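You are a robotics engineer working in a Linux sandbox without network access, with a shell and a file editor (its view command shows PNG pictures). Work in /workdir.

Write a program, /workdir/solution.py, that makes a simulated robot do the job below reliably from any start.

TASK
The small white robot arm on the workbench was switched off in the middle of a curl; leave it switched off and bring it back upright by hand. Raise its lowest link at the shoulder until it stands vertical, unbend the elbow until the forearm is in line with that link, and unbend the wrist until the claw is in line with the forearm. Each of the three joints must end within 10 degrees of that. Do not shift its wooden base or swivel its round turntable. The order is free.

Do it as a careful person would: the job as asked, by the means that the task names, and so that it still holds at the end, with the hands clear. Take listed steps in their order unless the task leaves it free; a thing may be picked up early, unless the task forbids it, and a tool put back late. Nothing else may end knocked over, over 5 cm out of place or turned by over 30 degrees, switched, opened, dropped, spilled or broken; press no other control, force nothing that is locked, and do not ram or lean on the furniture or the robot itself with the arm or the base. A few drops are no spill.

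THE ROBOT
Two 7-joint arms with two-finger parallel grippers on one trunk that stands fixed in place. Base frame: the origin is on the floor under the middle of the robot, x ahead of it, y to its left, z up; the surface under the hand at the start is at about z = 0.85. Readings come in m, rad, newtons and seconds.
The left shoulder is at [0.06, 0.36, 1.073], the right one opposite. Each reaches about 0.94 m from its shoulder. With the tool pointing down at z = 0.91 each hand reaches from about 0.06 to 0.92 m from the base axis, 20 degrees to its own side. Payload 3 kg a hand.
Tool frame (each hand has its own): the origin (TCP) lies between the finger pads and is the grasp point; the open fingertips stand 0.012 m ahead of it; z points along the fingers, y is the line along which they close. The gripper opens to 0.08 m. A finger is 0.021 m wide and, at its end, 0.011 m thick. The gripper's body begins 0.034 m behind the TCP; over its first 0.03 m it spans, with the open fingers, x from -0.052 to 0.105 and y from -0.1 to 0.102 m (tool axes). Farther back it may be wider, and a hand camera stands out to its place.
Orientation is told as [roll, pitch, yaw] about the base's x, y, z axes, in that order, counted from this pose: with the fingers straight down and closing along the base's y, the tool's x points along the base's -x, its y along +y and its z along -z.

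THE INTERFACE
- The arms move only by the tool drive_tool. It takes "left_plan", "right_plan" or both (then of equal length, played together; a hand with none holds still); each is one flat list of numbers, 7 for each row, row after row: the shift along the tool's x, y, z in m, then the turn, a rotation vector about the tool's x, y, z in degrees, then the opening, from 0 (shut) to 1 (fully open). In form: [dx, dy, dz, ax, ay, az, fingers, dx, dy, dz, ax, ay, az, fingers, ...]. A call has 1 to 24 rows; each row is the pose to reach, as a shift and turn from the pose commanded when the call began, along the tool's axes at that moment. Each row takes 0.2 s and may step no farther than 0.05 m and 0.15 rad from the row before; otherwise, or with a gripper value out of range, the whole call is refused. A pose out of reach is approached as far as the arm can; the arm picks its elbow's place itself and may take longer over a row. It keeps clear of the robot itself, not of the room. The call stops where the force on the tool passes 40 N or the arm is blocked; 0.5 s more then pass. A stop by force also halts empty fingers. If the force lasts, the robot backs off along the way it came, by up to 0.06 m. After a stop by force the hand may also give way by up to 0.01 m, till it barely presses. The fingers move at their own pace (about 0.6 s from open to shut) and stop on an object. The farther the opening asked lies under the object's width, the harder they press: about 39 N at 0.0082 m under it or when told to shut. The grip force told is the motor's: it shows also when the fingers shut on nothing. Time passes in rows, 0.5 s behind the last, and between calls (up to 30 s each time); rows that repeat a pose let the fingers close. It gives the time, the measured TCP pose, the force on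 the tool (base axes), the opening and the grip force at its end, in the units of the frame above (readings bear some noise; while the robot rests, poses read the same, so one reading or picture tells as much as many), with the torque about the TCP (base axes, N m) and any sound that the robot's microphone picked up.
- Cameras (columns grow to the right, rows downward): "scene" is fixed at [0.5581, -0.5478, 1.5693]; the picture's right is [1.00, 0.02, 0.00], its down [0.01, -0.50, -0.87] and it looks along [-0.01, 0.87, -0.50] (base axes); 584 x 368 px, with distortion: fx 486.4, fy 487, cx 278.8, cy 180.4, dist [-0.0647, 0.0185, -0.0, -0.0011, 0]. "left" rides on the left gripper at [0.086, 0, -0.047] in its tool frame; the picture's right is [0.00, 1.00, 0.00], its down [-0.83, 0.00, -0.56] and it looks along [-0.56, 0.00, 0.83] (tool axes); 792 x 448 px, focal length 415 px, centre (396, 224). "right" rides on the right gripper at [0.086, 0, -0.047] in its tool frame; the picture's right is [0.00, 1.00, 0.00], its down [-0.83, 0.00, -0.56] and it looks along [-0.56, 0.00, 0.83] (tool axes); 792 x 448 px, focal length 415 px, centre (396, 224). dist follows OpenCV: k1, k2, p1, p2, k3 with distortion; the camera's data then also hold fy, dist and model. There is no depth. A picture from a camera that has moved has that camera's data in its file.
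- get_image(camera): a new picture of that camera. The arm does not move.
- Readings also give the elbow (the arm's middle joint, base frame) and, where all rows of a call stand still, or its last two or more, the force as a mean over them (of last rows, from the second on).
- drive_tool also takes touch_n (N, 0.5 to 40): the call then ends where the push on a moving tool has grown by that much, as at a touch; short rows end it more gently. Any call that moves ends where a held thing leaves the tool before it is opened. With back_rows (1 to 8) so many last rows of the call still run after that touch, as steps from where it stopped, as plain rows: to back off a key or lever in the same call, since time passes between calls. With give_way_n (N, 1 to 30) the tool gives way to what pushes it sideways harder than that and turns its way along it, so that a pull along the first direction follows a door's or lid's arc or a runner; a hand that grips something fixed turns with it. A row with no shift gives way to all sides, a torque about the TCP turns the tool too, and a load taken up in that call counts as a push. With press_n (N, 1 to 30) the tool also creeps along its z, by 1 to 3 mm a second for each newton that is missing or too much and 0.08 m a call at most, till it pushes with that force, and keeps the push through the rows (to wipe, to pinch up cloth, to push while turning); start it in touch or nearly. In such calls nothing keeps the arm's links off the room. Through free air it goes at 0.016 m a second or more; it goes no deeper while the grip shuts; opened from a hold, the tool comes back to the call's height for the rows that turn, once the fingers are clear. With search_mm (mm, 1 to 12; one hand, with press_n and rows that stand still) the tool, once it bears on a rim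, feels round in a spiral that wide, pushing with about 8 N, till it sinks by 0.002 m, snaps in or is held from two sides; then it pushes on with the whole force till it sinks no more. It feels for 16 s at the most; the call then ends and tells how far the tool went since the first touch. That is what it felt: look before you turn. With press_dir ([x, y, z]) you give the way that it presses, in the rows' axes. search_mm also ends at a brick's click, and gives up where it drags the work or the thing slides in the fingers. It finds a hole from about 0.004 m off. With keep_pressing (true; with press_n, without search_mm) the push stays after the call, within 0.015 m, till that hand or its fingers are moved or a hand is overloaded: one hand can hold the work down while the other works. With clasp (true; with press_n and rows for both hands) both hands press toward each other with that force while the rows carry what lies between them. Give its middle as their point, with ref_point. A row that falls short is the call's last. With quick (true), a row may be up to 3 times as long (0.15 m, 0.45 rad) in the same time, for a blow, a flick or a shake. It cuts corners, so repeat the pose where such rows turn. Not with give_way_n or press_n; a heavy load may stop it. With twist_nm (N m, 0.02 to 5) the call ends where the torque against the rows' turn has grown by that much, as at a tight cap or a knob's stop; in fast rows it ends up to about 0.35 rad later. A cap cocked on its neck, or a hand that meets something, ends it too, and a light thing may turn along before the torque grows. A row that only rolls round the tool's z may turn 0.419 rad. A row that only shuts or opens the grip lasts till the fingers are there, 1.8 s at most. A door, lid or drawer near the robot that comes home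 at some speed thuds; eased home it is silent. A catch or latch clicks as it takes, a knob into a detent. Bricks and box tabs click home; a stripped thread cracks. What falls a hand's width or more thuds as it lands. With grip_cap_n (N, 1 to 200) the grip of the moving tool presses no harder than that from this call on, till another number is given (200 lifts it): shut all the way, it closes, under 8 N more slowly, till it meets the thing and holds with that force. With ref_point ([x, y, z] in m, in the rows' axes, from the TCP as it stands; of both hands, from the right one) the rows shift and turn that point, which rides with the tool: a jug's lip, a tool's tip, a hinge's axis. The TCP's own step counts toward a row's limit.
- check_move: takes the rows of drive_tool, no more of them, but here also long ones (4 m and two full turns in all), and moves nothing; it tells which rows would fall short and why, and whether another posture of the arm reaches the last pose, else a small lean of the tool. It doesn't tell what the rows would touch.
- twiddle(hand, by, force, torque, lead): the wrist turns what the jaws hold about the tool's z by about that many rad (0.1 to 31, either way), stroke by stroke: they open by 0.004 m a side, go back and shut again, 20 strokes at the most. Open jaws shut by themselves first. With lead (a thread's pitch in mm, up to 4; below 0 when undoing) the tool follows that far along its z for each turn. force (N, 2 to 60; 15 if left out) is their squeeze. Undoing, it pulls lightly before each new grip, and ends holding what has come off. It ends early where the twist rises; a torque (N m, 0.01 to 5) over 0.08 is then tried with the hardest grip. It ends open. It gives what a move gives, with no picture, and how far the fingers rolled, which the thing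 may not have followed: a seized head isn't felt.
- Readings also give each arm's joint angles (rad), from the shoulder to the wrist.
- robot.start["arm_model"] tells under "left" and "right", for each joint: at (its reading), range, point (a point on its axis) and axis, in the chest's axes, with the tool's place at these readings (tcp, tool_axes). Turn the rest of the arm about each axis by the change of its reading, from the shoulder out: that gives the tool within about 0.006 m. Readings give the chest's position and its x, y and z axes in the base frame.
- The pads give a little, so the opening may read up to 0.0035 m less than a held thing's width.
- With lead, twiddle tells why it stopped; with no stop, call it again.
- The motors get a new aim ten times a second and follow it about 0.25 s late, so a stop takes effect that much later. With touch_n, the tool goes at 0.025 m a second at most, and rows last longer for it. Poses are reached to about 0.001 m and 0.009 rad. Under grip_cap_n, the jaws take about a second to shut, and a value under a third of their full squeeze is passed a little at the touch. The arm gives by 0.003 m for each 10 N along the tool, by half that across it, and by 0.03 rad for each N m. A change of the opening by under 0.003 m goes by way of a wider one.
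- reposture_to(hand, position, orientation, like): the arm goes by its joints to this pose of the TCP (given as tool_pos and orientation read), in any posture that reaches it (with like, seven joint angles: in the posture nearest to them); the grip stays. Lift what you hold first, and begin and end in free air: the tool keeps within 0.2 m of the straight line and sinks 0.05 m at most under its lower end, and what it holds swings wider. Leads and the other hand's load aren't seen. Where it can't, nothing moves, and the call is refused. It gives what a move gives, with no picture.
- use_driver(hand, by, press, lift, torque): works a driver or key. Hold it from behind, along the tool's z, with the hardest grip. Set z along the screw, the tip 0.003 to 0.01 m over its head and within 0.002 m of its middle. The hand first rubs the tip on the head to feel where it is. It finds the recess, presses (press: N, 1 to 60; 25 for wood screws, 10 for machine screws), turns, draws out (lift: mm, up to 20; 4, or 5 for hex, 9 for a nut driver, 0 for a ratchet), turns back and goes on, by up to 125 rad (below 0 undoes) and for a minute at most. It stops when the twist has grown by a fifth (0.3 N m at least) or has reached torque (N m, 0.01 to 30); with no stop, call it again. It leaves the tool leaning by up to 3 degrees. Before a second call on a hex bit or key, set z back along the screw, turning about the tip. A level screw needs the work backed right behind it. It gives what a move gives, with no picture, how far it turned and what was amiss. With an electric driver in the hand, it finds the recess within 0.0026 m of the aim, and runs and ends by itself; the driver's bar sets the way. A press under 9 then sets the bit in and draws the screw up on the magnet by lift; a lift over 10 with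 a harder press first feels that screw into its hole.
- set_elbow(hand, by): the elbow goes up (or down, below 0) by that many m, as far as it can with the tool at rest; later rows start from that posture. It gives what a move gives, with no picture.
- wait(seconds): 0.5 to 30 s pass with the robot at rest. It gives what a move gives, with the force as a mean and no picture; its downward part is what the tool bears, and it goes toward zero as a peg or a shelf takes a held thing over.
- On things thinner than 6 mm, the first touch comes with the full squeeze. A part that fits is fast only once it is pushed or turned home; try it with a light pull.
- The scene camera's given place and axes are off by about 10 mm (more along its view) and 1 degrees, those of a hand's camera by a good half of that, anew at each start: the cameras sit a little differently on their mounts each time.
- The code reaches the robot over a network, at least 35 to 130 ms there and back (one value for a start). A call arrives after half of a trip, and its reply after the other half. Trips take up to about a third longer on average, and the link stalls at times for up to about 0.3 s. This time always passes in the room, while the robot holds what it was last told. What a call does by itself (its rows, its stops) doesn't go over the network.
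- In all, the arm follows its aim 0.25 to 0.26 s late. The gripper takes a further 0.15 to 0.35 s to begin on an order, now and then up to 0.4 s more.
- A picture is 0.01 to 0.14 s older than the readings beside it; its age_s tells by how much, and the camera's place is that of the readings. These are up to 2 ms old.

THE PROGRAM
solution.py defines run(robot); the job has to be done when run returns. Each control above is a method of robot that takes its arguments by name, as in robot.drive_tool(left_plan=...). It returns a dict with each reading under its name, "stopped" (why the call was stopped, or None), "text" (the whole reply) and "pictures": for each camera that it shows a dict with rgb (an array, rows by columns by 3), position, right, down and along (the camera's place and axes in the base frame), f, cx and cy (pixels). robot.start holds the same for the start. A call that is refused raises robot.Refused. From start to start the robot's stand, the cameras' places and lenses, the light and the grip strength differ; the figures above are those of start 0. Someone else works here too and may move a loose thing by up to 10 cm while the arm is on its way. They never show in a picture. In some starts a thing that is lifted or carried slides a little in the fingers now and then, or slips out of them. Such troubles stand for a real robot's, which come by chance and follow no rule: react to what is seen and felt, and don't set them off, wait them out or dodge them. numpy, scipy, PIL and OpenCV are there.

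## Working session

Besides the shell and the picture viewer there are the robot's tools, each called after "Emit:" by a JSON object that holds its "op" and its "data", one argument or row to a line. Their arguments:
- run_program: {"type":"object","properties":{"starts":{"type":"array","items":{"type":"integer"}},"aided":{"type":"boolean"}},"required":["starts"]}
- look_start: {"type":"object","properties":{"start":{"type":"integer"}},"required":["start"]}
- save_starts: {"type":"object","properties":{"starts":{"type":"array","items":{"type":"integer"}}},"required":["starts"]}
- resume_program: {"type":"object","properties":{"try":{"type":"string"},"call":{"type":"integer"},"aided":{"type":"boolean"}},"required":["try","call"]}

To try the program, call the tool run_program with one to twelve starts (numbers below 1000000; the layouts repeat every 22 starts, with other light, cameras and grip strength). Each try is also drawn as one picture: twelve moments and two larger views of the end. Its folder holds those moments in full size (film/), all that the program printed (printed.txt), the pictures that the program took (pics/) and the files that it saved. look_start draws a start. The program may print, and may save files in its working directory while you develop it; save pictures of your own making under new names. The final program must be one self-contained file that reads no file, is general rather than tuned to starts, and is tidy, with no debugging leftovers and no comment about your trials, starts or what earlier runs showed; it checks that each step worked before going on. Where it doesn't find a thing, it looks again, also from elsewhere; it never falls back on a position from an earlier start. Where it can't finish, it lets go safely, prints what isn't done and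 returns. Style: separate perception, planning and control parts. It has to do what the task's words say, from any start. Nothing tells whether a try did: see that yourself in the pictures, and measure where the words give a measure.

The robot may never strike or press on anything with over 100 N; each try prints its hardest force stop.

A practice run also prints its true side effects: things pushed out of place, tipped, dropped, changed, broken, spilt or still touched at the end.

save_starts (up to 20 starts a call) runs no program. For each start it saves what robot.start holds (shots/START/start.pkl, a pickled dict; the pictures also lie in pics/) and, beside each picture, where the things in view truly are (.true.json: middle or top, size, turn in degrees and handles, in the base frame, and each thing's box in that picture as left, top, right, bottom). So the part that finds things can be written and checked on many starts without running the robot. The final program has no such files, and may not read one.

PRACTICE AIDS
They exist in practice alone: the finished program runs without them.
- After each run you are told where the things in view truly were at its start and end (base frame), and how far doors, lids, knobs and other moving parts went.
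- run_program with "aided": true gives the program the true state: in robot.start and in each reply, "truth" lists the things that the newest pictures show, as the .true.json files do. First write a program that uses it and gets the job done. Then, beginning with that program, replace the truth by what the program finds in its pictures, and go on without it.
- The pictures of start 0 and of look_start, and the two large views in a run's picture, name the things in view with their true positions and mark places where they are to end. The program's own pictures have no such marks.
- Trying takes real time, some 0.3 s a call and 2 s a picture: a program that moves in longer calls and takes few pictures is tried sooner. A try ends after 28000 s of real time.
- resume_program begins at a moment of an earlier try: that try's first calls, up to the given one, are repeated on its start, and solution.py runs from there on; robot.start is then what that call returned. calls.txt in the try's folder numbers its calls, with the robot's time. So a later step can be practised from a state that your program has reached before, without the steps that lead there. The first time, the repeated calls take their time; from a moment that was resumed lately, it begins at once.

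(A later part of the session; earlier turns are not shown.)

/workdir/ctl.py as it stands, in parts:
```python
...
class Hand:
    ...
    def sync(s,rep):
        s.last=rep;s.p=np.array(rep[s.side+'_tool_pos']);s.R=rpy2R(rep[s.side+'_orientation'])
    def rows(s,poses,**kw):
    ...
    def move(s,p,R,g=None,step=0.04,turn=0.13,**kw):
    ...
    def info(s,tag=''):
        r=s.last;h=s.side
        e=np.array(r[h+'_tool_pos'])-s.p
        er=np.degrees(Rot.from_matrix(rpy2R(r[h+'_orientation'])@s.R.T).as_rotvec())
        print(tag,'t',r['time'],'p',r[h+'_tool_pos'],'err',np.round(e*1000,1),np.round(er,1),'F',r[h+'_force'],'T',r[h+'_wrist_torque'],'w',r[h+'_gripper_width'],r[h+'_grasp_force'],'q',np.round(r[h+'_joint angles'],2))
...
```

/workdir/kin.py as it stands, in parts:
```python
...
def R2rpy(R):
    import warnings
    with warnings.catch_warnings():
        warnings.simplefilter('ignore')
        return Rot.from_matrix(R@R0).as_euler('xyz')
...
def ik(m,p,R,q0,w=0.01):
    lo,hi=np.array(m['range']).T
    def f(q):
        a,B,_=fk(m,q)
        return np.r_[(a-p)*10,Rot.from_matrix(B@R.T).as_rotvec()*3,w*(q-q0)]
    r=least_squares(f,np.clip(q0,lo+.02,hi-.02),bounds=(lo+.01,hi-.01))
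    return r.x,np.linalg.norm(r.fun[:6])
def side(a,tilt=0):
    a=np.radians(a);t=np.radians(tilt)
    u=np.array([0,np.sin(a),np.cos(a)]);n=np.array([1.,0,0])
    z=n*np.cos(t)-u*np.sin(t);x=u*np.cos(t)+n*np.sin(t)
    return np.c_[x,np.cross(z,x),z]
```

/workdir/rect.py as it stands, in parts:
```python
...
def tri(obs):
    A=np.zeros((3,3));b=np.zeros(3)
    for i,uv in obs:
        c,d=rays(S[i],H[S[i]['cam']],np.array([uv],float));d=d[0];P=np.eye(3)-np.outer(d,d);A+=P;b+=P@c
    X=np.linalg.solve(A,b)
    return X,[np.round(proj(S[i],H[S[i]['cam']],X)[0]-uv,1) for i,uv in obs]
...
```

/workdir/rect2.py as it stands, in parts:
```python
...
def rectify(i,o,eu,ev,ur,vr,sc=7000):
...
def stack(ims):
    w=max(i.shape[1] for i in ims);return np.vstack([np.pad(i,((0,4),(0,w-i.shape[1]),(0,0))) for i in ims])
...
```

View /workdir/v/a.jpg

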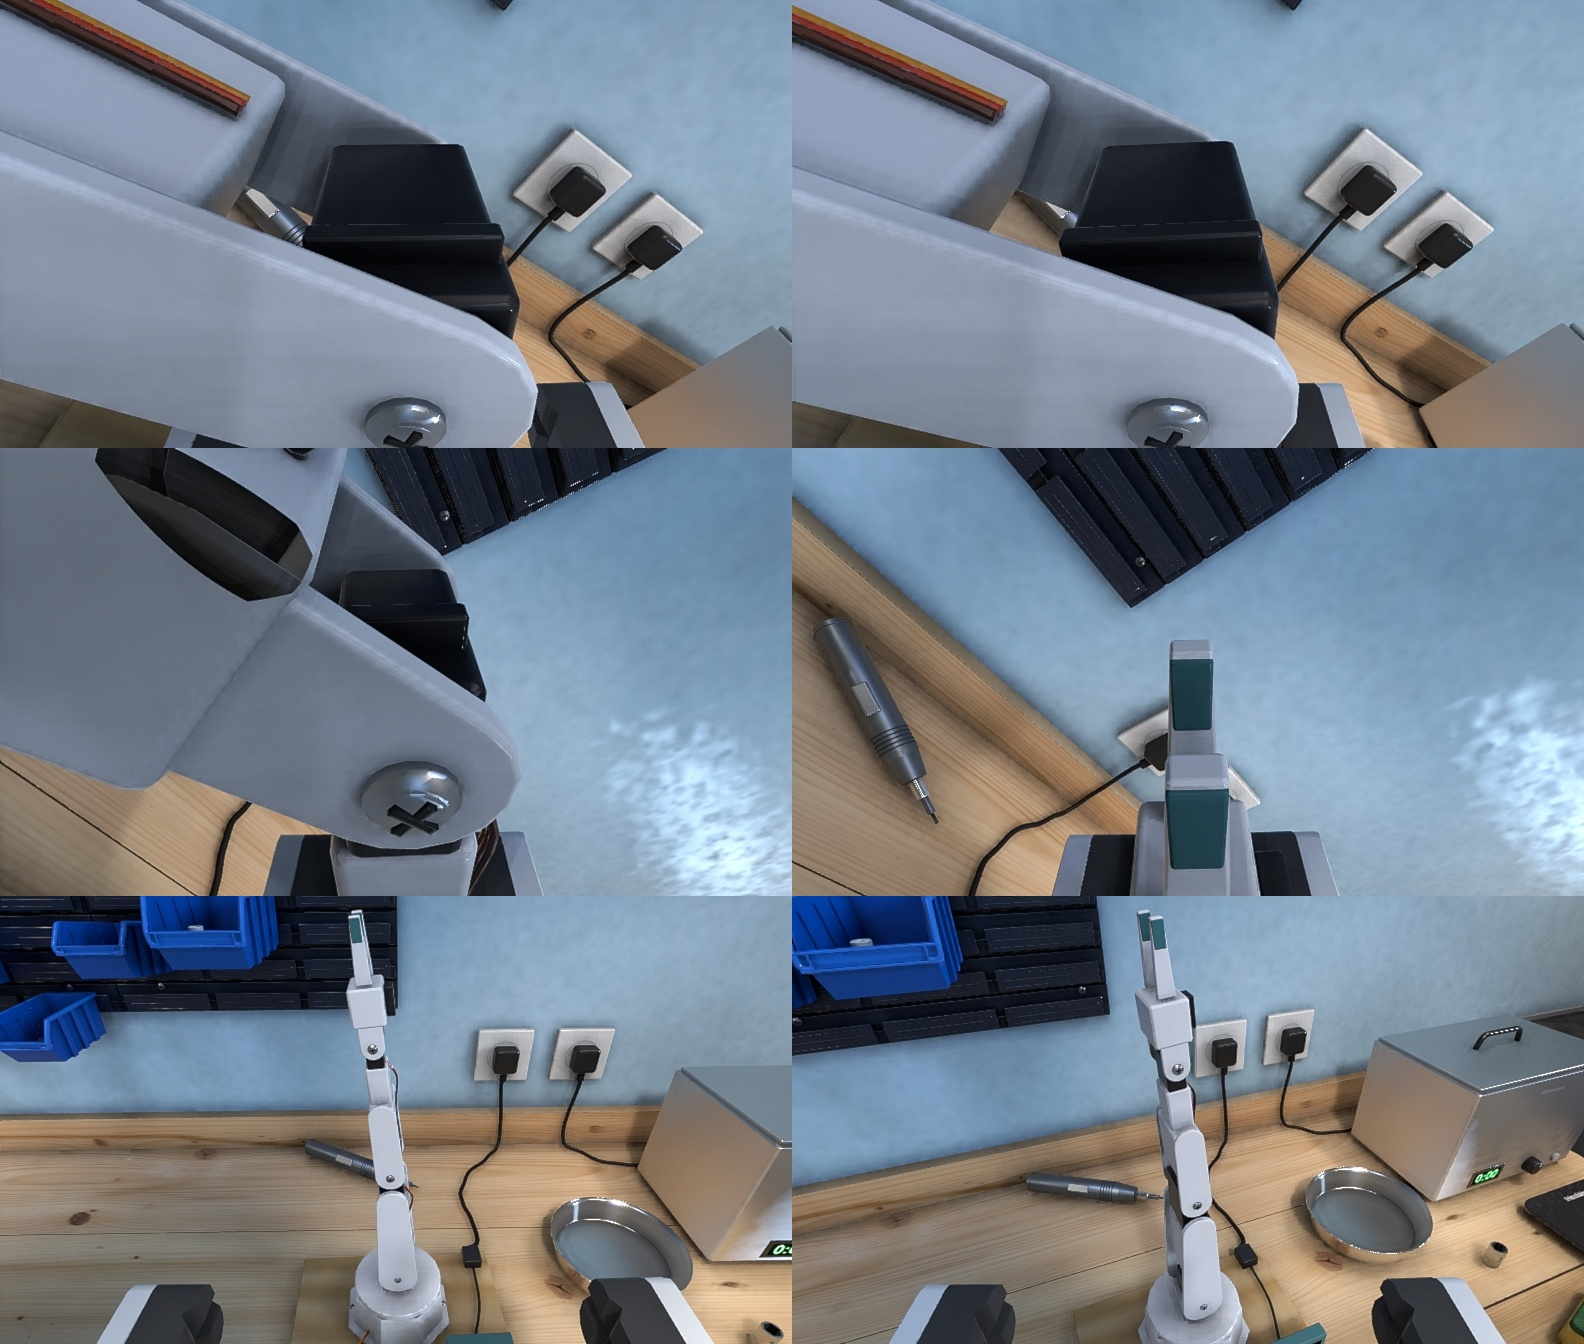

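```bash
cd /workdir; cat > e3.py <<'E'
def U(a): a=np.radians(a);return np.array([0,np.sin(a),np.cos(a)])
def truth(robot,show=True):
    T={t['name']:t for t in robot.get_image(camera='left')['truth']}
    if show: print('   truth',[T[n]['now'] for n in ('upper arm link','forearm link','wrist link','arm turntable') if n in T],T['upper arm link']['pivot'],T['upper arm link']['axis'])
    return T
def brief(H,tag):
    r=H.last;e=H.R.T@(np.array(r['right_tool_pos'])-H.p)*1000
    print(tag,'err',np.round(e,1),'Ftool',np.round(H.R.T@r['right_force'],1),'Ttool',np.round(H.R.T@r['right_wrist_torque'],2),'w',r['right_gripper_width'],r['right_grasp_force'])
def run(robot):
    H=Hand(robot,'right');L=Hand(robot,'left')
    T={t['name']:t for t in robot.start['truth']}
    S=np.array(T['upper arm link']['pivot']);y=S[1]
    m=robot.start['arm_model']['right']
    L.move([0.48,0.36,1.36],L.R)
    p=np.array([0.45,y+0.05,1.2]);R=side(0)
    q,e=ik(m,p,R,np.array([0.9,0.25,-0.3,2.1,-2.3,0.9,-0.9]))
    rep=robot.reposture_to(hand='right',position=list(p),orientation=list(R2rpy(R)),like=list(q))
    H.sync(rep);H.info('rep');H.move(p,R)
    ex=np.array([1.,0,0])
    H.move(S+0.07*U(35)-0.07*ex,side(35),g=0.7)
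    a0=35
    for u,d,cap in [(0.072,-0.018,10),(0.06,-0.018,10),(0.085,-0.018,10),(0.06,-0.009,10),(0.06,0,10),(0.072,0,10),(0.085,0,10),(0.072,-0.018,30),(0.06,0,30)]:
        H.move(S+u*U(a0)+d*ex,side(a0),step=0.01,g=0.55)
        H.rows([(H.p,H.R,0.55)]*3)
        H.rows([(H.p,H.R,0.0)]*3,grip_cap_n=cap);H.rows([(H.p,H.R,0.0)]*4);brief(H,str((u,d,cap)));truth(robot)
        H.rows([(H.p,H.R,0.55)]*3);brief(H,'  open');T=truth(robot)
        a0=T['upper arm link']['now']
    H.move(H.p-0.07*ex,H.R,step=0.02)
E
cat kin.py ctl.py e3.py > solution.py
```

```text
(no output)
```

Emit:
{"op": "run_program", "data": {
  "starts": [2],
  "aided": true
}}

```text
start 2: the program ran to its end; ended at 78 s after 68 calls; force stops 0; side effects: none; picture: runs/005_start2/film.png
truly, at the start (base frame, m): upper arm link middle [0.67, -0.021, 1.0], turned to 35.0 degrees (shut -90.0, open 90.0); forearm link middle [0.67, 0.061, 1.039], turned to 60.0 degrees (shut -75.0, open 105.0); wrist link middle [0.671, 0.128, 1.013], turned to 50.0 degrees (shut -90.0, open 90.0); long nylon spacer middle [0.864, 0.137, 1.197], turned -90.0 degrees; claw finger middle [0.659, 0.146, 0.987], slid to 0.0 (shut 0.0, open 0.017); hex bolt middle [0.888, 0.125, 1.186], turned 88.0 degrees; small parts bin middle [0.924, 0.256, 1.183], turned -90.0 degrees; large parts bin middle [0.907, 0.125, 1.211], turned -90.0 degrees; hex bolt middle [0.912, 0.126, 1.187], turned -95.0 degrees; hex bolt middle [0.934, 0.125, 1.187], turned 93.0 degrees; hex bolt middle [0.955, 0.125, 1.187], turned -90.0 degrees; hex nut middle [0.92, 0.39, 1.073], turned 63.0 degrees; large parts bin middle [0.907, 0.493, 1.168], turned -90.0 degrees; hex nut middle [0.923, 0.377, 1.065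], turned -5.0 degrees; small parts bin middle [0.927, 0.383, 1.087], turned -90.0 degrees; ball bearing middle [0.914, 0.515, 1.179], turned -13.0 degrees
truly, at the end (base frame, m): upper arm link middle [0.669, -0.01, 0.989], turned to 48.8 degrees (shut -90.0, open 90.0); forearm link middle [0.668, 0.079, 1.006], turned to 61.2 degrees (shut -75.0, open 105.0); wrist link middle [0.667, 0.137, 0.964], turned to 50.6 degrees (shut -90.0, open 90.0); arm turntable middle [0.67, -0.06, 0.923], turned to 0.6 degrees (shut -135.0, open 135.0); curl key middle [0.579, -0.034, 0.884], slid to -0.0 (shut 0.0, open 0.002); home key middle [0.579, -0.061, 0.884], slid to -0.0 (shut 0.0, open 0.002); grip key middle [0.579, -0.088, 0.884], slid to -0.0 (shut 0.0, open 0.002); white robot arm middle [0.642, -0.06, 0.881], turned -90.0 degrees; turn dial middle [0.573, -0.126, 0.893], turned to -0.0 degrees (shut -70.0, open 70.0); claw finger middle [0.656, 0.148, 0.934], slid to 0.0 (shut 0.0, open 0.017); screwdriver chuck middle [0.874, -0.069, 0.864], turned to -0.0 degrees (shut 0.0, open 360.0); screwdriver button middle [0.912, 0.018, 0.875], slid to -0.0 (shut 0.0, open 0.002); cordless screwdriver middle [0.922, 0.012, 0.864], turned -121.0 degrees; steel parts dish middle [0.73, -0.32, 0.871], turned -90.0 degrees; white robot arm cord middle [0.894, -0.196, 0.876]; long nylon spacer middle [0.864, 0.137, 1.197], turned -90.0 degrees
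truly, parts that move: upper arm link turns from -90 (shut) to 90 (open) degrees: 35 at the start, 35 to 48.8 on the way, 48.8 at the end; forearm link turns from -75 (shut) to 105 (open) degrees: 60 at the start, 60 to 61.2 on the way, 61.2 at the end; wrist link turns from -90 (shut) to 90 (open) degrees: 50 at the start, 50 to 50.6 on the way, 50.6 at the end; claw finger slides from 0 (shut) to 17 (open) mm: 0 at the start, 0 to 0 on the way, 0 at the end; arm power switch slides from 0 (shut) to 14 (open) mm: 0 at the start, 0 to 0.7 on the way, 0.7 at the end; curl key slides from 0 (shut) to 2 (open) mm: -0 at the start, -0 to -0 on the way, -0 at the end; home key slides from 0 (shut) to 2 (open) mm: -0 at the start, -0 to -0 on the way, -0 at the end; grip key slides from 0 (shut) to 2 (open) mm: -0 at the start, -0 to -0 on the way, -0 at the end
1.0, 0.0, 0.0]
  open err [-0.2 -0.5  0.4] Ftool [-0.4 -0.2  0.2] Ttool [-0.02 -0.03 -0.  ] w 0.0436 0.2
   truth [36.5, 60.2, 50.1, 0.0] [0.67, -0.06, 0.945] [-1.0, 0.0, 0.0]
(0.085, -0.018, 10) err [-0.6 -0.6  0.4] Ftool [-0.1 -0.9 -0.2] Ttool [ 0.01 -0.01 -0.01] w 0.0278 9.1
   truth [37.0, 60.3, 50.2, 0.0] [0.67, -0.06, 0.945] [-1.0, 0.0, 0.0]
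  open err [-0.6 -0.6  0.4] Ftool [-0.2 -0.3 -0.7] Ttool [0.02 0.01 0.  ] w 0.0438 0.0
   truth [37.0, 60.3, 50.2, 0.0] [0.67, -0.06, 0.945] [-1.0, 0.0, 0.0]
(0.06, -0.009, 10) err [-0.3 -0.7 -0.6] Ftool [ 0.7 -1.4 -1. ] Ttool [0.   0.   0.02] w 0.0306 7.2
   truth [38.1, 60.4, 50.3, 0.0] [0.67, -0.06, 0.945] [-1.0, 0.0, 0.0]
  open err [-0.4 -0.  -0.2] Ftool [ 0.7  0.1 -0.6] Ttool [0.01 0.01 0.02] w 0.0436 0.1
   truth [38.1, 60.4, 50.3, 0.0] [0.67, -0.06, 0.945] [-1.0, 0.0, 0.0]
(0.06, 0, 10) err [ 0.4 -1.  -0.3] Ftool [ 0.8 -1.4 -0.4] Ttool [0.03 0.02 0.01] w 0.0308 7.4
   truth [39.5, 60.5, 50.3, 0.1] [0.67, -0.06, 0.945] [-1.0, 0.0, 0.0]
  open err [ 0.3 -0.5 -0. ] Ftool [-0.7  0.2 -0.1] Ttool [0.02 0.   0.  ] w 0.0435 0.0
   truth [39.5, 60.5, 50.3, 0.1] [0.67, -0.06, 0.945] [-1.0, 0.0, 0.0]
(0.072, 0, 10) err [-0.4 -2.  -0.3] Ftool [-0.3 -0.9 -0.5] Ttool [-0.11  0.01 -0.  ] w 0.031 8.9
   truth [42.5, 60.6, 50.4, 0.4] [0.67, -0.06, 0.945] [-1.0, -0.01, 0.0]
  open err [-0.3 -1.8 -0.2] Ftool [ 0.3 -0.7  0.4] Ttool [-0.01 -0.03 -0.03] w 0.0441 0.0
   truth [42.6, 60.6, 50.4, 0.5] [0.67, -0.06, 0.945] [-1.0, -0.01, 0.0]
(0.085, 0, 10) err [-0.8 -1.8  0.1] Ftool [-1.2  0.8 -0.8] Ttool [-0.07  0.03 -0.04] w 0.0311 7.7
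   truth [45.4, 60.7, 50.5, 0.5] [0.67, -0.06, 0.945] [-1.0, -0.01, 0.0]
  open err [-0.2 -1.4  0.2] Ftool [-0.6  0.3  0.2] Ttool [-0.01  0.02  0.01] w 0.0438 0.0
   truth [45.4, 60.7, 50.5, 0.5] [0.67, -0.06, 0.945] [-1.0, -0.01, 0.0]
(0.072, -0.018, 30) err [-0.4 -1.2 -0. ] Ftool [ 0.4 -0.6  0.4] Ttool [-0.01 -0.02 -0.05] w 0.0291 29.5
   truth [46.6, 60.8, 50.5, 0.7] [0.67, -0.06, 0.945] [-1.0, -0.02, 0.0]
  open err [-0.4 -1.2 -0. ] Ftool [-0.5  0.8  0.3] Ttool [ 0.01  0.01 -0.01] w 0.0439 0.0
   truth [46.6, 60.8, 50.5, 0.7] [0.67, -0.06, 0.945] [-1.0, -0.02, 0.0]
(0.06, 0, 30) err [ 1.2 -1.6 -0.3] Ftool [ 3.5  1.8 -0.6] Ttool [ 0.32 -0.23  0.05] w 0.0302 30.5
   truth [48.7, 61.1, 50.6, 0.6] [0.67, -0.06, 0.945] [-1.0, -0.01, 0.0]
  open err [ 0.8 -1.2 -0.1] Ftool [ 2.6  1.1 -1.4] Ttool [ 0.29 -0.37  0.19] w 0.0441 0.0
   truth [48.8, 61.2, 50.6, 0.6] [0.67, -0.06, 0.945] [-1.0, -0.01, 0.0]
```

```bash
cd /workdir; cat $(ls -d runs/* | tail -1)/printed.txt
```

```text
rep t 4.8 p [0.4496, -0.01, 1.2002] err [0. 0. 0.] [0. 0. 0.] F [0.5, -0.6, 0.1] T [0.01, 0.0, 0.0] w 0.0799 0.1 q [ 1.01 -0.35 -0.01  2.51 -1.92  1.11 -0.9 ]
(0.072, -0.018, 10) err [-0.3 -0.9 -0.9] Ftool [-0.4  0.4  0.1] Ttool [-0.01 -0.02 -0.  ] w 0.0292 10.9
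   truth [35.8, 60.1, 50.1, -0.0] [0.67, -0.06, 0.945] [-1.0, 0.0, 0.0]
  open err [-0.4 -0.9 -0.9] Ftool [-0.3 -0.5  0.1] Ttool [ 0.01 -0.01  0.02] w 0.0443 0.1
   truth [35.8, 60.1, 50.1, -0.0] [0.67, -0.06, 0.945] [-1.0, 0.0, 0.0]
(0.06, -0.018, 10) err [-0.2 -0.5  0.4] Ftool [ 0.  -0.4 -0.3] Ttool [-0.02 -0.   -0.02] w 0.0307 11.0
   truth [36.5, 60.2, 50.1, 0.0] [0.67, -0.06, 0.945] [-1.0, 0.0, 0.0]
  open err [-0.2 -0.5  0.4] Ftool [-0.4 -0.2  0.2] Ttool [-0.02 -0.03 -0.  ] w 0.0436 0.2
   truth [36.5, 60.2, 50.1, 0.0] [0.67, -0.06, 0.945] [-1.0, 0.0, 0.0]
(0.085, -0.018, 10) err [-0.6 -0.6  0.4] Ftool [-0.1 -0.9 -0.2] Ttool [ 0.01 -0.01 -0.01] w 0.0278 9.1
   truth [37.0, 60.3, 50.2, 0.0] [0.67, -0.06, 0.945] [-1.0, 0.0, 0.0]
  open err [-0.6 -0.6  0.4] Ftool [-0.2 -0.3 -0.7] Ttool [0.02 0.01 0.  ] w 0.0438 0.0
   truth [37.0, 60.3, 50.2, 0.0] [0.67, -0.06, 0.945] [-1.0, 0.0, 0.0]
(0.06, -0.009, 10) err [-0.3 -0.7 -0.6] Ftool [ 0.7 -1.4 -1. ] Ttool [0.   0.   0.02] w 0.0306 7.2
   truth [38.1, 60.4, 50.3, 0.0] [0.67, -0.06, 0.945] [-1.0, 0.0, 0.0]
  open err [-0.4 -0.  -0.2] Ftool [ 0.7  0.1 -0.6] Ttool [0.01 0.01 0.02] w 0.0436 0.1
   truth [38.1, 60.4, 50.3, 0.0] [0.67, -0.06, 0.945] [-1.0, 0.0, 0.0]
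(0.06, 0, 10) err [ 0.4 -1.  -0.3] Ftool [ 0.8 -1.4 -0.4] Ttool [0.03 0.02 0.01] w 0.0308 7.4
   truth [39.5, 60.5, 50.3, 0.1] [0.67, -0.06, 0.945] [-1.0, 0.0, 0.0]
  open err [ 0.3 -0.5 -0. ] Ftool [-0.7  0.2 -0.1] Ttool [0.02 0.   0.  ] w 0.0435 0.0
   truth [39.5, 60.5, 50.3, 0.1] [0.67, -0.06, 0.945] [-1.0, 0.0, 0.0]
(0.072, 0, 10) err [-0.4 -2.  -0.3] Ftool [-0.3 -0.9 -0.5] Ttool [-0.11  0.01 -0.  ] w 0.031 8.9
   truth [42.5, 60.6, 50.4, 0.4] [0.67, -0.06, 0.945] [-1.0, -0.01, 0.0]
  open err [-0.3 -1.8 -0.2] Ftool [ 0.3 -0.7  0.4] Ttool [-0.01 -0.03 -0.03] w 0.0441 0.0
   truth [42.6, 60.6, 50.4, 0.5] [0.67, -0.06, 0.945] [-1.0, -0.01, 0.0]
(0.085, 0, 10) err [-0.8 -1.8  0.1] Ftool [-1.2  0.8 -0.8] Ttool [-0.07  0.03 -0.04] w 0.0311 7.7
   truth [45.4, 60.7, 50.5, 0.5] [0.67, -0.06, 0.945] [-1.0, -0.01, 0.0]
  open err [-0.2 -1.4  0.2] Ftool [-0.6  0.3  0.2] Ttool [-0.01  0.02  0.01] w 0.0438 0.0
   truth [45.4, 60.7, 50.5, 0.5] [0.67, -0.06, 0.945] [-1.0, -0.01, 0.0]
(0.072, -0.018, 30) err [-0.4 -1.2 -0. ] Ftool [ 0.4 -0.6  0.4] Ttool [-0.01 -0.02 -0.05] w 0.0291 29.5
   truth [46.6, 60.8, 50.5, 0.7] [0.67, -0.06, 0.945] [-1.0, -0.02, 0.0]
  open err [-0.4 -1.2 -0. ] Ftool [-0.5  0.8  0.3] Ttool [ 0.01  0.01 -0.01] w 0.0439 0.0
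   truth [46.6, 60.8, 50.5, 0.7] [0.67, -0.06, 0.945] [-1.0, -0.02, 0.0]
(0.06, 0, 30) err [ 1.2 -1.6 -0.3] Ftool [ 3.5  1.8 -0.6] Ttool [ 0.32 -0.23  0.05] w 0.0302 30.5
   truth [48.7, 61.1, 50.6, 0.6] [0.67, -0.06, 0.945] [-1.0, -0.01, 0.0]
  open err [ 0.8 -1.2 -0.1] Ftool [ 2.6  1.1 -1.4] Ttool [ 0.29 -0.37  0.19] w 0.0441 0.0
   truth [48.8, 61.2, 50.6, 0.6] [0.67, -0.06, 0.945] [-1.0, -0.01, 0.0]
```

```bash
cd /workdir; cat > e4.py <<'E'
def U(a): a=np.radians(a);return np.array([0,np.sin(a),np.cos(a)])
def truth(robot,show=True):
    T={t['name']:t for t in robot.get_image(camera='left')['truth']}
    if show: print('   truth',[T[n]['now'] for n in ('upper arm link','forearm link','wrist link','arm turntable') if n in T],T['upper arm link']['pivot'],T['upper arm link']['axis'],[T[n]['centre'][:2] for n in ('turn dial','arm power switch') if n in T])
    return T
def brief(H,tag):
    r=H.last;e=H.R.T@(np.array(r['right_tool_pos'])-H.p)*1000
    print(tag,'err',np.round(e,1),'F',np.round(H.R.T@r['right_force'],1),'T',np.round(H.R.T@r['right_wrist_torque'],2),'w',r['right_gripper_width'],r['right_grasp_force'])
def run(robot):
    H=Hand(robot,'right');L=Hand(robot,'left')
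    T={t['name']:t for t in robot.start['truth']}
    S=np.array(T['upper arm link']['pivot']);y=S[1]
    m=robot.start['arm_model']['right']
    L.move([0.48,0.36,1.36],L.R)
    p=np.array([0.45,y+0.05,1.2]);R=side(0)
    q,e=ik(m,p,R,np.array([0.9,0.25,-0.3,2.1,-2.3,0.9,-0.9]))
    rep=robot.reposture_to(hand='right',position=list(p),orientation=list(R2rpy(R)),like=list(q))
    H.sync(rep);H.move(p,R)
    ex=np.array([1.,0,0])
    for k,(name,u,d) in enumerate([('upper arm link',0.078,-0.018),('forearm link',0.045,-0.015),('wrist link',0.027,-0.006)]):
        T=truth(robot)
        qs=[T[n]['now'] for n in ('upper arm link','forearm link','wrist link')]
        piv=np.array(T[name]['pivot'])+d*ex;a0=sum(qs[:k+1]);a1=a0-qs[k]
        H.move(piv+u*U(a0)-0.05*ex,side(a0),g=0.65)
        H.move(piv+u*U(a0),side(a0),step=0.01)
        H.rows([(H.p,H.R,0.65)]*3);brief(H,'at')
        H.rows([(H.p,H.R,0.0)]*3,grip_cap_n=25);H.rows([(H.p,H.R,0.0)]*4);brief(H,'shut');truth(robot)
        n=int(np.ceil(qs[k]/4))
        A=np.linspace(a0,a1,n*2+1)[1:].reshape(n,2)
        o=np.zeros(3);lead=0.5
        for i,seg in enumerate(A):
            F=H.R.T@H.last['right_force']
            o+=F*[0.1e-3,0,0.2e-3];lead+=np.degrees(-F[1]*u*0.03)*1.0
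            rep=H.rows([(piv+u*U(a)+side(a)@o,side(a-lead),0.0) for a in list(seg)+[seg[-1]]*2]);brief(H,'%.1f lead %.1f o %s'%(seg[-1],lead,np.round(o*1000,1)))
            if i%3==2: truth(robot)
            if rep['stopped']: break
        H.rows([(H.p,H.R,0.65)]*5);brief(H,'open');truth(robot)
        H.move(H.p-0.05*ex,H.R,step=0.02)
E
cat kin.py ctl.py e4.py > solution.py
```

```text
(no output)
```

Emit:
{"op": "run_program", "data": {
  "starts": [2],
  "aided": true
}}

```text
start 2: the program ran to its end; ended at 95 s after 83 calls; force stops 0; side effects: none; picture: runs/006_start2/film.png
truly, at the start (base frame, m): upper arm link middle [0.67, -0.021, 1.0], turned to 35.0 degrees (shut -90.0, open 90.0); forearm link middle [0.67, 0.061, 1.039], turned to 60.0 degrees (shut -75.0, open 105.0); wrist link middle [0.671, 0.128, 1.013], turned to 50.0 degrees (shut -90.0, open 90.0); long nylon spacer middle [0.864, 0.137, 1.197], turned -90.0 degrees; claw finger middle [0.659, 0.146, 0.987], slid to 0.0 (shut 0.0, open 0.017); hex bolt middle [0.888, 0.125, 1.186], turned 88.0 degrees; small parts bin middle [0.924, 0.256, 1.183], turned -90.0 degrees; large parts bin middle [0.907, 0.125, 1.211], turned -90.0 degrees; hex bolt middle [0.912, 0.126, 1.187], turned -95.0 degrees; hex bolt middle [0.934, 0.125, 1.187], turned 93.0 degrees; hex bolt middle [0.955, 0.125, 1.187], turned -90.0 degrees; hex nut middle [0.92, 0.39, 1.073], turned 63.0 degrees; large parts bin middle [0.907, 0.493, 1.168], turned -90.0 degrees; hex nut middle [0.923, 0.377, 1.065], turned -5.0 degrees; small parts bin middle [0.927, 0.383, 1.087], turned -90.0 degrees; ball bearing middle [0.914, 0.515, 1.179], turned -13.0 degrees
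truly, at the end (base frame, m): upper arm link middle [0.67, -0.062, 1.012], turned to -1.5 degrees (shut -90.0, open 90.0); forearm link middle [0.67, -0.063, 1.117], turned to 1.8 degrees (shut -75.0, open 105.0); wrist link middle [0.671, -0.063, 1.196], turned to -0.4 degrees (shut -90.0, open 90.0); claw finger middle [0.659, -0.063, 1.227], slid to 0.0 (shut 0.0, open 0.017); arm turntable middle [0.67, -0.06, 0.923], turned to -0.3 degrees (shut -135.0, open 135.0); turn dial middle [0.573, -0.125, 0.893], turned to 0.0 degrees (shut -70.0, open 70.0); home key middle [0.579, -0.06, 0.884], slid to -0.0 (shut 0.0, open 0.002); grip key middle [0.579, -0.087, 0.884], slid to -0.0 (shut 0.0, open 0.002); curl key middle [0.579, -0.033, 0.884], slid to -0.0 (shut 0.0, open 0.002); arm power switch middle [0.578, 0.013, 0.89], slid to 0.0 (shut 0.0, open 0.014); long nylon spacer middle [0.864, 0.137, 1.197], turned -90.0 degrees; white robot arm middle [0.642, -0.06, 0.881], turned -90.0 degrees; hex bolt middle [0.888, 0.125, 1.186], turned 88.0 degrees; hex bolt middle [0.912, 0.126, 1.187], turned -95.0 degrees; large parts bin middle [0.907, 0.125, 1.211], turned -90.0 degrees; hex bolt middle [0.934, 0.125, 1.187], turned 93.0 degrees
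truly, parts that move: upper arm link turns from -90 (shut) to 90 (open) degrees: 35 at the start, -1.7 to 35 on the way, -1.5 at the end; forearm link turns from -75 (shut) to 105 (open) degrees: 60 at the start, 1.8 to 60.8 on the way, 1.8 at the end; wrist link turns from -90 (shut) to 90 (open) degrees: 50 at the start, -0.4 to 51.7 on the way, -0.4 at the end; claw finger slides from 0 (shut) to 17 (open) mm: 0 at the start, 0 to 0 on the way, 0 at the end; arm power switch slides from 0 (shut) to 14 (open) mm: 0 at the start, 0 to 0 on the way, 0 at the end; curl key slides from 0 (shut) to 2 (open) mm: -0 at the start, -0 to -0 on the way, -0 at the end; home key slides from 0 (shut) to 2 (open) mm: -0 at the start, -0 to -0 on the way, -0 at the end; grip key slides from 0 (shut) to 2 (open) mm: -0 at the start, -0 to -0 on the way, -0 at the end
.01  0.05] w 0.0517 0.0
   truth [-1.4, 1.9, 51.4, -0.0] [0.67, -0.06, 0.945] [-1.0, 0.0, 0.0] [[0.573, -0.125], [0.578, 0.013]]
   truth [-1.4, 1.9, 51.4, -0.0] [0.67, -0.06, 0.945] [-1.0, 0.0, 0.0] [[0.573, -0.125], [0.578, 0.013]]
at err [-1.   0.6 -0.2] F [-0.7 -0.6 -0.7] T [ 0.01  0.   -0.02] w 0.0517 0.1
shut err [-1.5  0.2  0. ] F [-0.3  0.1 -0.1] T [-0.02 -0.06 -0.01] w 0.0216 22.2
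   truth [-1.5, 1.8, 51.7, -0.0] [0.67, -0.06, 0.945] [-1.0, 0.0, 0.0] [[0.573, -0.125], [0.578, 0.013]]
47.9 lead 0.5 o [-0.  0. -0.] err [-0.9 -0.1  0.1] F [-0.  -0.8 -0.1] T [-0.02  0.08  0.04] w 0.0216 22.4
44.0 lead 0.5 o [-0.  0. -0.] err [-0.8 -0.2  0. ] F [-0.4 -0.3 -0.7] T [ 0.02 -0.09  0.03] w 0.0216 21.8
40.0 lead 0.5 o [-0.1  0.  -0.2] err [-1.1  0.4  0.3] F [-0.9 -0.1  0. ] T [ 0.01 -0.02  0.01] w 0.0216 22.4
   truth [-1.5, 1.9, 39.1, -0.0] [0.67, -0.06, 0.945] [-1.0, 0.0, 0.0] [[0.573, -0.125], [0.578, 0.013]]
36.1 lead 0.5 o [-0.2  0.  -0.2] err [-1.   0.4  0.2] F [-0.7 -0.2 -0.5] T [-0.03  0.04  0.01] w 0.0216 22.2
32.1 lead 0.6 o [-0.2  0.  -0.3] err [-0.8  0.1  0.4] F [-0.6  0.6  0.8] T [-0.04  0.05  0.  ] w 0.0216 21.6
28.2 lead 0.5 o [-0.3  0.  -0.1] err [-0.7  0.1  0.2] F [ 0.4 -0.1 -1. ] T [ 0.01 -0.11  0.06] w 0.0216 22.3
   truth [-1.4, 1.8, 27.1, -0.0] [0.67, -0.06, 0.945] [-1.0, 0.0, 0.0] [[0.573, -0.125], [0.578, 0.013]]
24.2 lead 0.5 o [-0.3  0.  -0.3] err [-1.2  1.   0.2] F [0.  0.  0.4] T [0.03 0.11 0.01] w 0.0216 22.1
20.3 lead 0.5 o [-0.3  0.  -0.2] err [-1.5  0.9  0.1] F [-1.7 -1.2  2. ] T [-0.01  0.04  0.03] w 0.0216 21.9
16.3 lead 0.6 o [-0.4  0.   0.2] err [-0.8  0.6 -0.2] F [-0.  -0.7 -1.4] T [-0.03  0.16  0.07] w 0.0216 22.0
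   truth [-1.5, 1.8, 15.6, -0.0] [0.67, -0.06, 0.945] [-1.0, 0.0, 0.0] [[0.573, -0.125], [0.578, 0.013]]
12.4 lead 0.6 o [-0.4  0.  -0.1] err [-0.9  1.3  0. ] F [ 0.3  1.1 -0.3] T [-0.02  0.2   0.  ] w 0.0216 22.6
8.4 lead 0.6 o [-0.4  0.  -0.2] err [-0.9  0.8  0.3] F [ 0.8  0.7 -0.3] T [ 0.06 -0.18 -0.06] w 0.0216 22.1
4.5 lead 0.5 o [-0.3  0.  -0.2] err [-0.6  0.1  0.2] F [-0.1 -0.1 -0.8] T [-0.02  0.1   0.02] w 0.0216 21.6
   truth [-1.4, 1.8, 3.8, 0.0] [0.67, -0.06, 0.945] [-1.0, 0.0, 0.0] [[0.573, -0.125], [0.578, 0.013]]
0.5 lead 0.5 o [-0.3  0.  -0.4] err [-0.8  0.8  0.3] F [3.5 0.2 0.5] T [-0.09  0.1  -0.01] w 0.0216 22.6
open err [-1.4  0.7  0.5] F [ 0.3 -0.5 -0.2] T [-0.02  0.02 -0.02] w 0.0516 0.0
   truth [-1.5, 1.8, -0.4, -0.3] [0.67, -0.06, 0.945] [-1.0, 0.0, 0.0] [[0.573, -0.125], [0.578, 0.013]]
```

```bash
cd /workdir; head -48 $(ls -d runs/* | tail -1)/printed.txt
```

```text
   truth [35.0, 60.0, 50.0, 0.0] [0.67, -0.06, 0.945] [-1.0, 0.0, 0.0] [[0.573, -0.125], [0.578, 0.013]]
at err [-1.   0.7 -1.8] F [-0.4 -0.4 -1. ] T [0.   0.01 0.01] w 0.052 0.0
shut err [-0.9  0.1 -1.9] F [ 0.3 -0.2  0.3] T [-0.03 -0.02  0.03] w 0.0285 22.0
   truth [35.0, 60.1, 50.1, 0.2] [0.67, -0.06, 0.945] [-1.0, 0.0, 0.0] [[0.573, -0.125], [0.578, 0.013]]
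31.1 lead 0.5 o [0.  0.  0.1] err [-0.8 -0.1 -1.7] F [-1.5 -0.8 -1.4] T [ 0.03  0.04 -0.09] w 0.0285 21.8
27.2 lead 0.6 o [-0.1  0.  -0.2] err [-0.5 -0.1 -1.3] F [ 0.3 -3.2 -2.2] T [-0.03 -0.01 -0.06] w 0.0285 22.4
23.3 lead 1.1 o [-0.1  0.  -0.7] err [-0.6  0.3 -0.9] F [ 0.6 -2.5 -0.1] T [ 0.05 -0.03 -0.04] w 0.0285 21.6
   truth [23.5, 60.2, 50.2, 0.2] [0.67, -0.06, 0.945] [-1.0, 0.0, 0.0] [[0.573, -0.125], [0.578, 0.013]]
19.4 lead 1.4 o [-0.   0.  -0.7] err [-0.6  0.4 -0.8] F [ 1.4 -1.1 -0.2] T [ 0.02  0.03 -0.08] w 0.0285 21.9
15.6 lead 1.5 o [ 0.1  0.  -0.7] err [-0.7  0.3 -0.7] F [ 2.7 -2.7  0.2] T [ 0.13 -0.04 -0.07] w 0.0285 22.1
11.7 lead 1.9 o [ 0.4  0.  -0.7] err [-0.9  0.7 -0.9] F [-3.3 -1.5  1. ] T [ 0.01  0.03 -0.02] w 0.0285 22.1
   truth [11.4, 60.3, 50.3, 0.1] [0.67, -0.06, 0.945] [-1.0, 0.0, 0.0] [[0.573, -0.125], [0.578, 0.013]]
7.8 lead 2.1 o [ 0.   0.  -0.5] err [-0.3 -0.1 -1. ] F [-0.2 -1.1 -1.6] T [ 0.03  0.03 -0.16] w 0.0285 22.0
3.9 lead 2.3 o [ 0.   0.  -0.8] err [-0.3  0.6 -0.7] F [ 0.5 -3.3 -0.3] T [ 0.   -0.06 -0.01] w 0.0285 21.9
0.0 lead 2.7 o [ 0.1  0.  -0.9] err [-0.3  1.1 -0.5] F [ 0.3 -0.4 -0.3] T [-0.   -0.07 -0.06] w 0.0285 22.4
   truth [-0.4, 60.5, 50.5, 0.1] [0.67, -0.06, 0.945] [-1.0, 0.0, 0.0] [[0.573, -0.125], [0.578, 0.013]]
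open err [-0.3  1.  -0.5] F [-0.7 -0.2 -0.3] T [-0.02 -0.02  0.01] w 0.0527 0.0
   truth [-0.4, 60.5, 50.5, 0.1] [0.67, -0.06, 0.945] [-1.0, 0.0, 0.0] [[0.573, -0.125], [0.578, 0.013]]
   truth [-0.4, 60.5, 50.5, 0.1] [0.67, -0.06, 0.945] [-1.0, 0.0, 0.0] [[0.573, -0.125], [0.578, 0.013]]
at err [-1.6 -0.3 -0.9] F [0.  0.  0.6] T [-0.02 -0.02  0.01] w 0.0527 0.0
shut err [-1.5 -0.3 -1. ] F [-0.4 -0.8 -1.4] T [-0.    0.04 -0.01] w 0.0204 22.6
   truth [-0.3, 60.8, 50.6, 0.1] [0.67, -0.06, 0.945] [-1.0, 0.0, 0.0] [[0.573, -0.125], [0.578, 0.013]]
56.3 lead 0.6 o [-0.   0.  -0.3] err [-1.3 -0.3 -0.5] F [-1.7  1.4 -3. ] T [-0.07  0.01 -0.16] w 0.0204 22.1
52.5 lead 0.5 o [-0.2  0.  -0.9] err [-1.2 -0.1 -0. ] F [-1.8 -0.8  2.5] T [-0.07  0.08 -0.04] w 0.0204 22.1
48.8 lead 0.5 o [-0.4  0.  -0.4] err [-1.  -0.5 -0.6] F [ 0.2 -0.6 -0.7] T [-0.   -0.06 -0.09] w 0.0204 22.5
   truth [-0.3, 49.6, 50.7, 0.2] [0.67, -0.06, 0.945] [-1.0, 0.0, 0.0] [[0.573, -0.125], [0.578, 0.013]]
45.0 lead 0.6 o [-0.4  0.  -0.5] err [-1.4 -0.2 -0.4] F [-0.6 -0.1  0. ] T [-0.01  0.    0.  ] w 0.0204 22.4
41.2 lead 0.6 o [-0.4  0.  -0.5] err [-1.4 -0.1 -0.3] F [-1.5  0.5 -3. ] T [ 0.03 -0.12 -0.09] w 0.0204 22.5
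37.4 lead 0.5 o [-0.6  0.  -1.1] err [-1.3 -0.2  0.4] F [-3.1 -0.6 -0.5] T [ 0.02  0.01 -0.06] w 0.0204 22.6
   truth [-0.7, 38.8, 50.9, 0.1] [0.67, -0.06, 0.945] [-1.0, 0.0, 0.0] [[0.573, -0.125], [0.578, 0.013]]
33.6 lead 0.6 o [-0.9  0.  -1.2] err [-0.8  0.   0.3] F [-2.4 -1.2 -1.1] T [ 0.03 -0.05 -0.07] w 0.0204 22.9
29.9 lead 0.7 o [-1.1  0.  -1.4] err [-0.8  0.3  0.4] F [-1.1  0.1  0.6] T [ 0.03  0.05 -0.02] w 0.0204 22.8
26.1 lead 0.7 o [-1.2  0.  -1.3] err [-0.6  0.5  0.3] F [-2.1 -1.1  2.9] T [ 0.04 -0.05 -0.05] w 0.0204 22.3
   truth [-0.9, 27.6, 51.1, 0.0] [0.67, -0.06, 0.945] [-1.0, 0.0, 0.0] [[0.573, -0.125], [0.578, 0.013]]
22.3 lead 0.7 o [-1.5  0.  -0.7] err [-0.5  1.  -0.3] F [ 0.7  0.2 -0.1] T [ 0.    0.   -0.06] w 0.0204 22.5
18.5 lead 0.7 o [-1.4  0.  -0.8] err [-0.6  0.7 -0. ] F [ 0.4  1.  -0.7] T [-0.04  0.08 -0.07] w 0.0204 22.6
14.7 lead 0.7 o [-1.3  0.  -0.9] err [-0.9  1.4  0. ] F [ 0.4  0.8 -0.5] T [ 0.01 -0.04 -0.13] w 0.0204 22.7
   truth [-1.5, 17.0, 51.2, 0.0] [0.67, -0.06, 0.945] [-1.0, 0.0, 0.0] [[0.573, -0.125], [0.578, 0.013]]
10.9 lead 0.6 o [-1.3  0.  -1. ] err [-0.7  1.4  0. ] F [ 0.3  2.1 -0.3] T [-0.02 -0.02 -0.2 ] w 0.0204 22.7
7.2 lead 0.4 o [-1.3  0.  -1.1] err [-0.6  1.1  0.2] F [ 1.3 -0.5  2.1] T [-0.05  0.14 -0.06] w 0.0204 22.5
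3.4 lead 0.5 o [-1.1  0.  -0.6] err [-0.7  1.5 -0.4] F [ 0.2  2.5 -0.4] T [-0.    0.07 -0.19] w 0.0204 22.8
   truth [-1.5, 5.9, 51.4, 0.0] [0.67, -0.06, 0.945] [-1.0, 0.0, 0.0] [[0.573, -0.125], [0.578, 0.013]]
-0.4 lead 0.3 o [-1.1  0.  -0.7] err [-0.7  1.2 -0.3] F [0.6 0.5 0.1] T [-0.   -0.02 -0.12] w 0.0204 22.5
open err [-0.7  1.2 -0.3] F [-0.8 -0.3  0.5] T [-0.01  0.01  0.05] w 0.0517 0.0
   truth [-1.4, 1.9, 51.4, -0.0] [0.67, -0.06, 0.945] [-1.0, 0.0, 0.0] [[0.573, -0.125], [0.578, 0.013]]
   truth [-1.4, 1.9, 51.4, -0.0] [0.67, -0.06, 0.945] [-1.0, 0.0, 0.0] [[0.573, -0.125], [0.578, 0.013]]
at err [-1.   0.6 -0.2] F [-0.7 -0.6 -0.7] T [ 0.01  0.   -0.02] w 0.0517 0.1
shut err [-1.5  0.2  0. ] F [-0.3  0.1 -0.1] T [-0.02 -0.06 -0.01] w 0.0216 22.2
```

```bash
cd /workdir; cat > r3.py <<'E'
from rect2 import *
ex=np.array([1.,0,0]);ey=np.array([0,1.,0]);ez=np.array([0,0,1.])
a=rectify(3,np.array([0.67,-0.01,0.884]),-ey,ex,(-.125,.125),(-.135,-.03),5000)
b=rectify(3,np.array([0.67,-0.01,0.862]),-ey,ex,(-.125,.125),(-.135,.09),5000)
cv2.imwrite('v/a.jpg',stack([a,b]))
print('board',tri([(3,(1213-792,517-448)),(4,(219,1086-896))]),tri([(0,(422,191)),(1,(1131-792,207)),(2,(513,657-448)),(3,(1209-792,736-448)),(7,(367,290)),(8,(1156-792,334)),(9,(464,794-448)),(10,(1223-792,810-448))]))
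print('panel corner',tri([(0,(400,47)),(1,(1083-792,55)),(2,(515,508-448)),(3,(1183-792,580-448)),(7,(391,404))]))
print('teal top',tri([(0,(152,67)),(1,(804-792,79)),(2,(246,533-448)),(3,(943-792,596-448))]))
print('flange screw',tri([(0,(300,73)),(1,(982-792,81)),(2,(395,533-448)),(3,(1086-792,606-448)),(7,(496,387)),(11,(425,1328-896))]))
E
python3 r3.py
```

```text
board (array([0.5448, 0.1   , 0.8583]), [array([ 0., -0.]), array([0., 0.])]) (array([0.7399, 0.1001, 0.8622]), [array([ 1.6, -0.1]), array([ 1.9, -1.8]), array([-3.2,  0.9]), array([-0.7, -3.6]), array([ 1.6, -1.1]), array([-0.4, -0.2]), array([-0.2, -1.6]), array([-2.3, -2. ])])
panel corner (array([0.5985, 0.0751, 0.8836]), [array([1.5, 0.4]), array([-0.8, -0.1]), array([-0.9, -2. ]), array([0. , 0.7]), array([-0.1, -0.9])])
teal top (array([ 0.6103, -0.1098,  0.9131]), [array([0.7, 2.9]), array([2. , 0.7]), array([-0.6, -1.6]), array([-1.1, -2.1])])
flange screw (array([ 0.622 , -0.0102,  0.8688]), [array([ 0.3, -0.8]), array([ 0.5, -0.2]), array([-0.6, -0.9]), array([0. , 0.9]), array([ 1., -1.]), array([-1.3,  0.1])])
```

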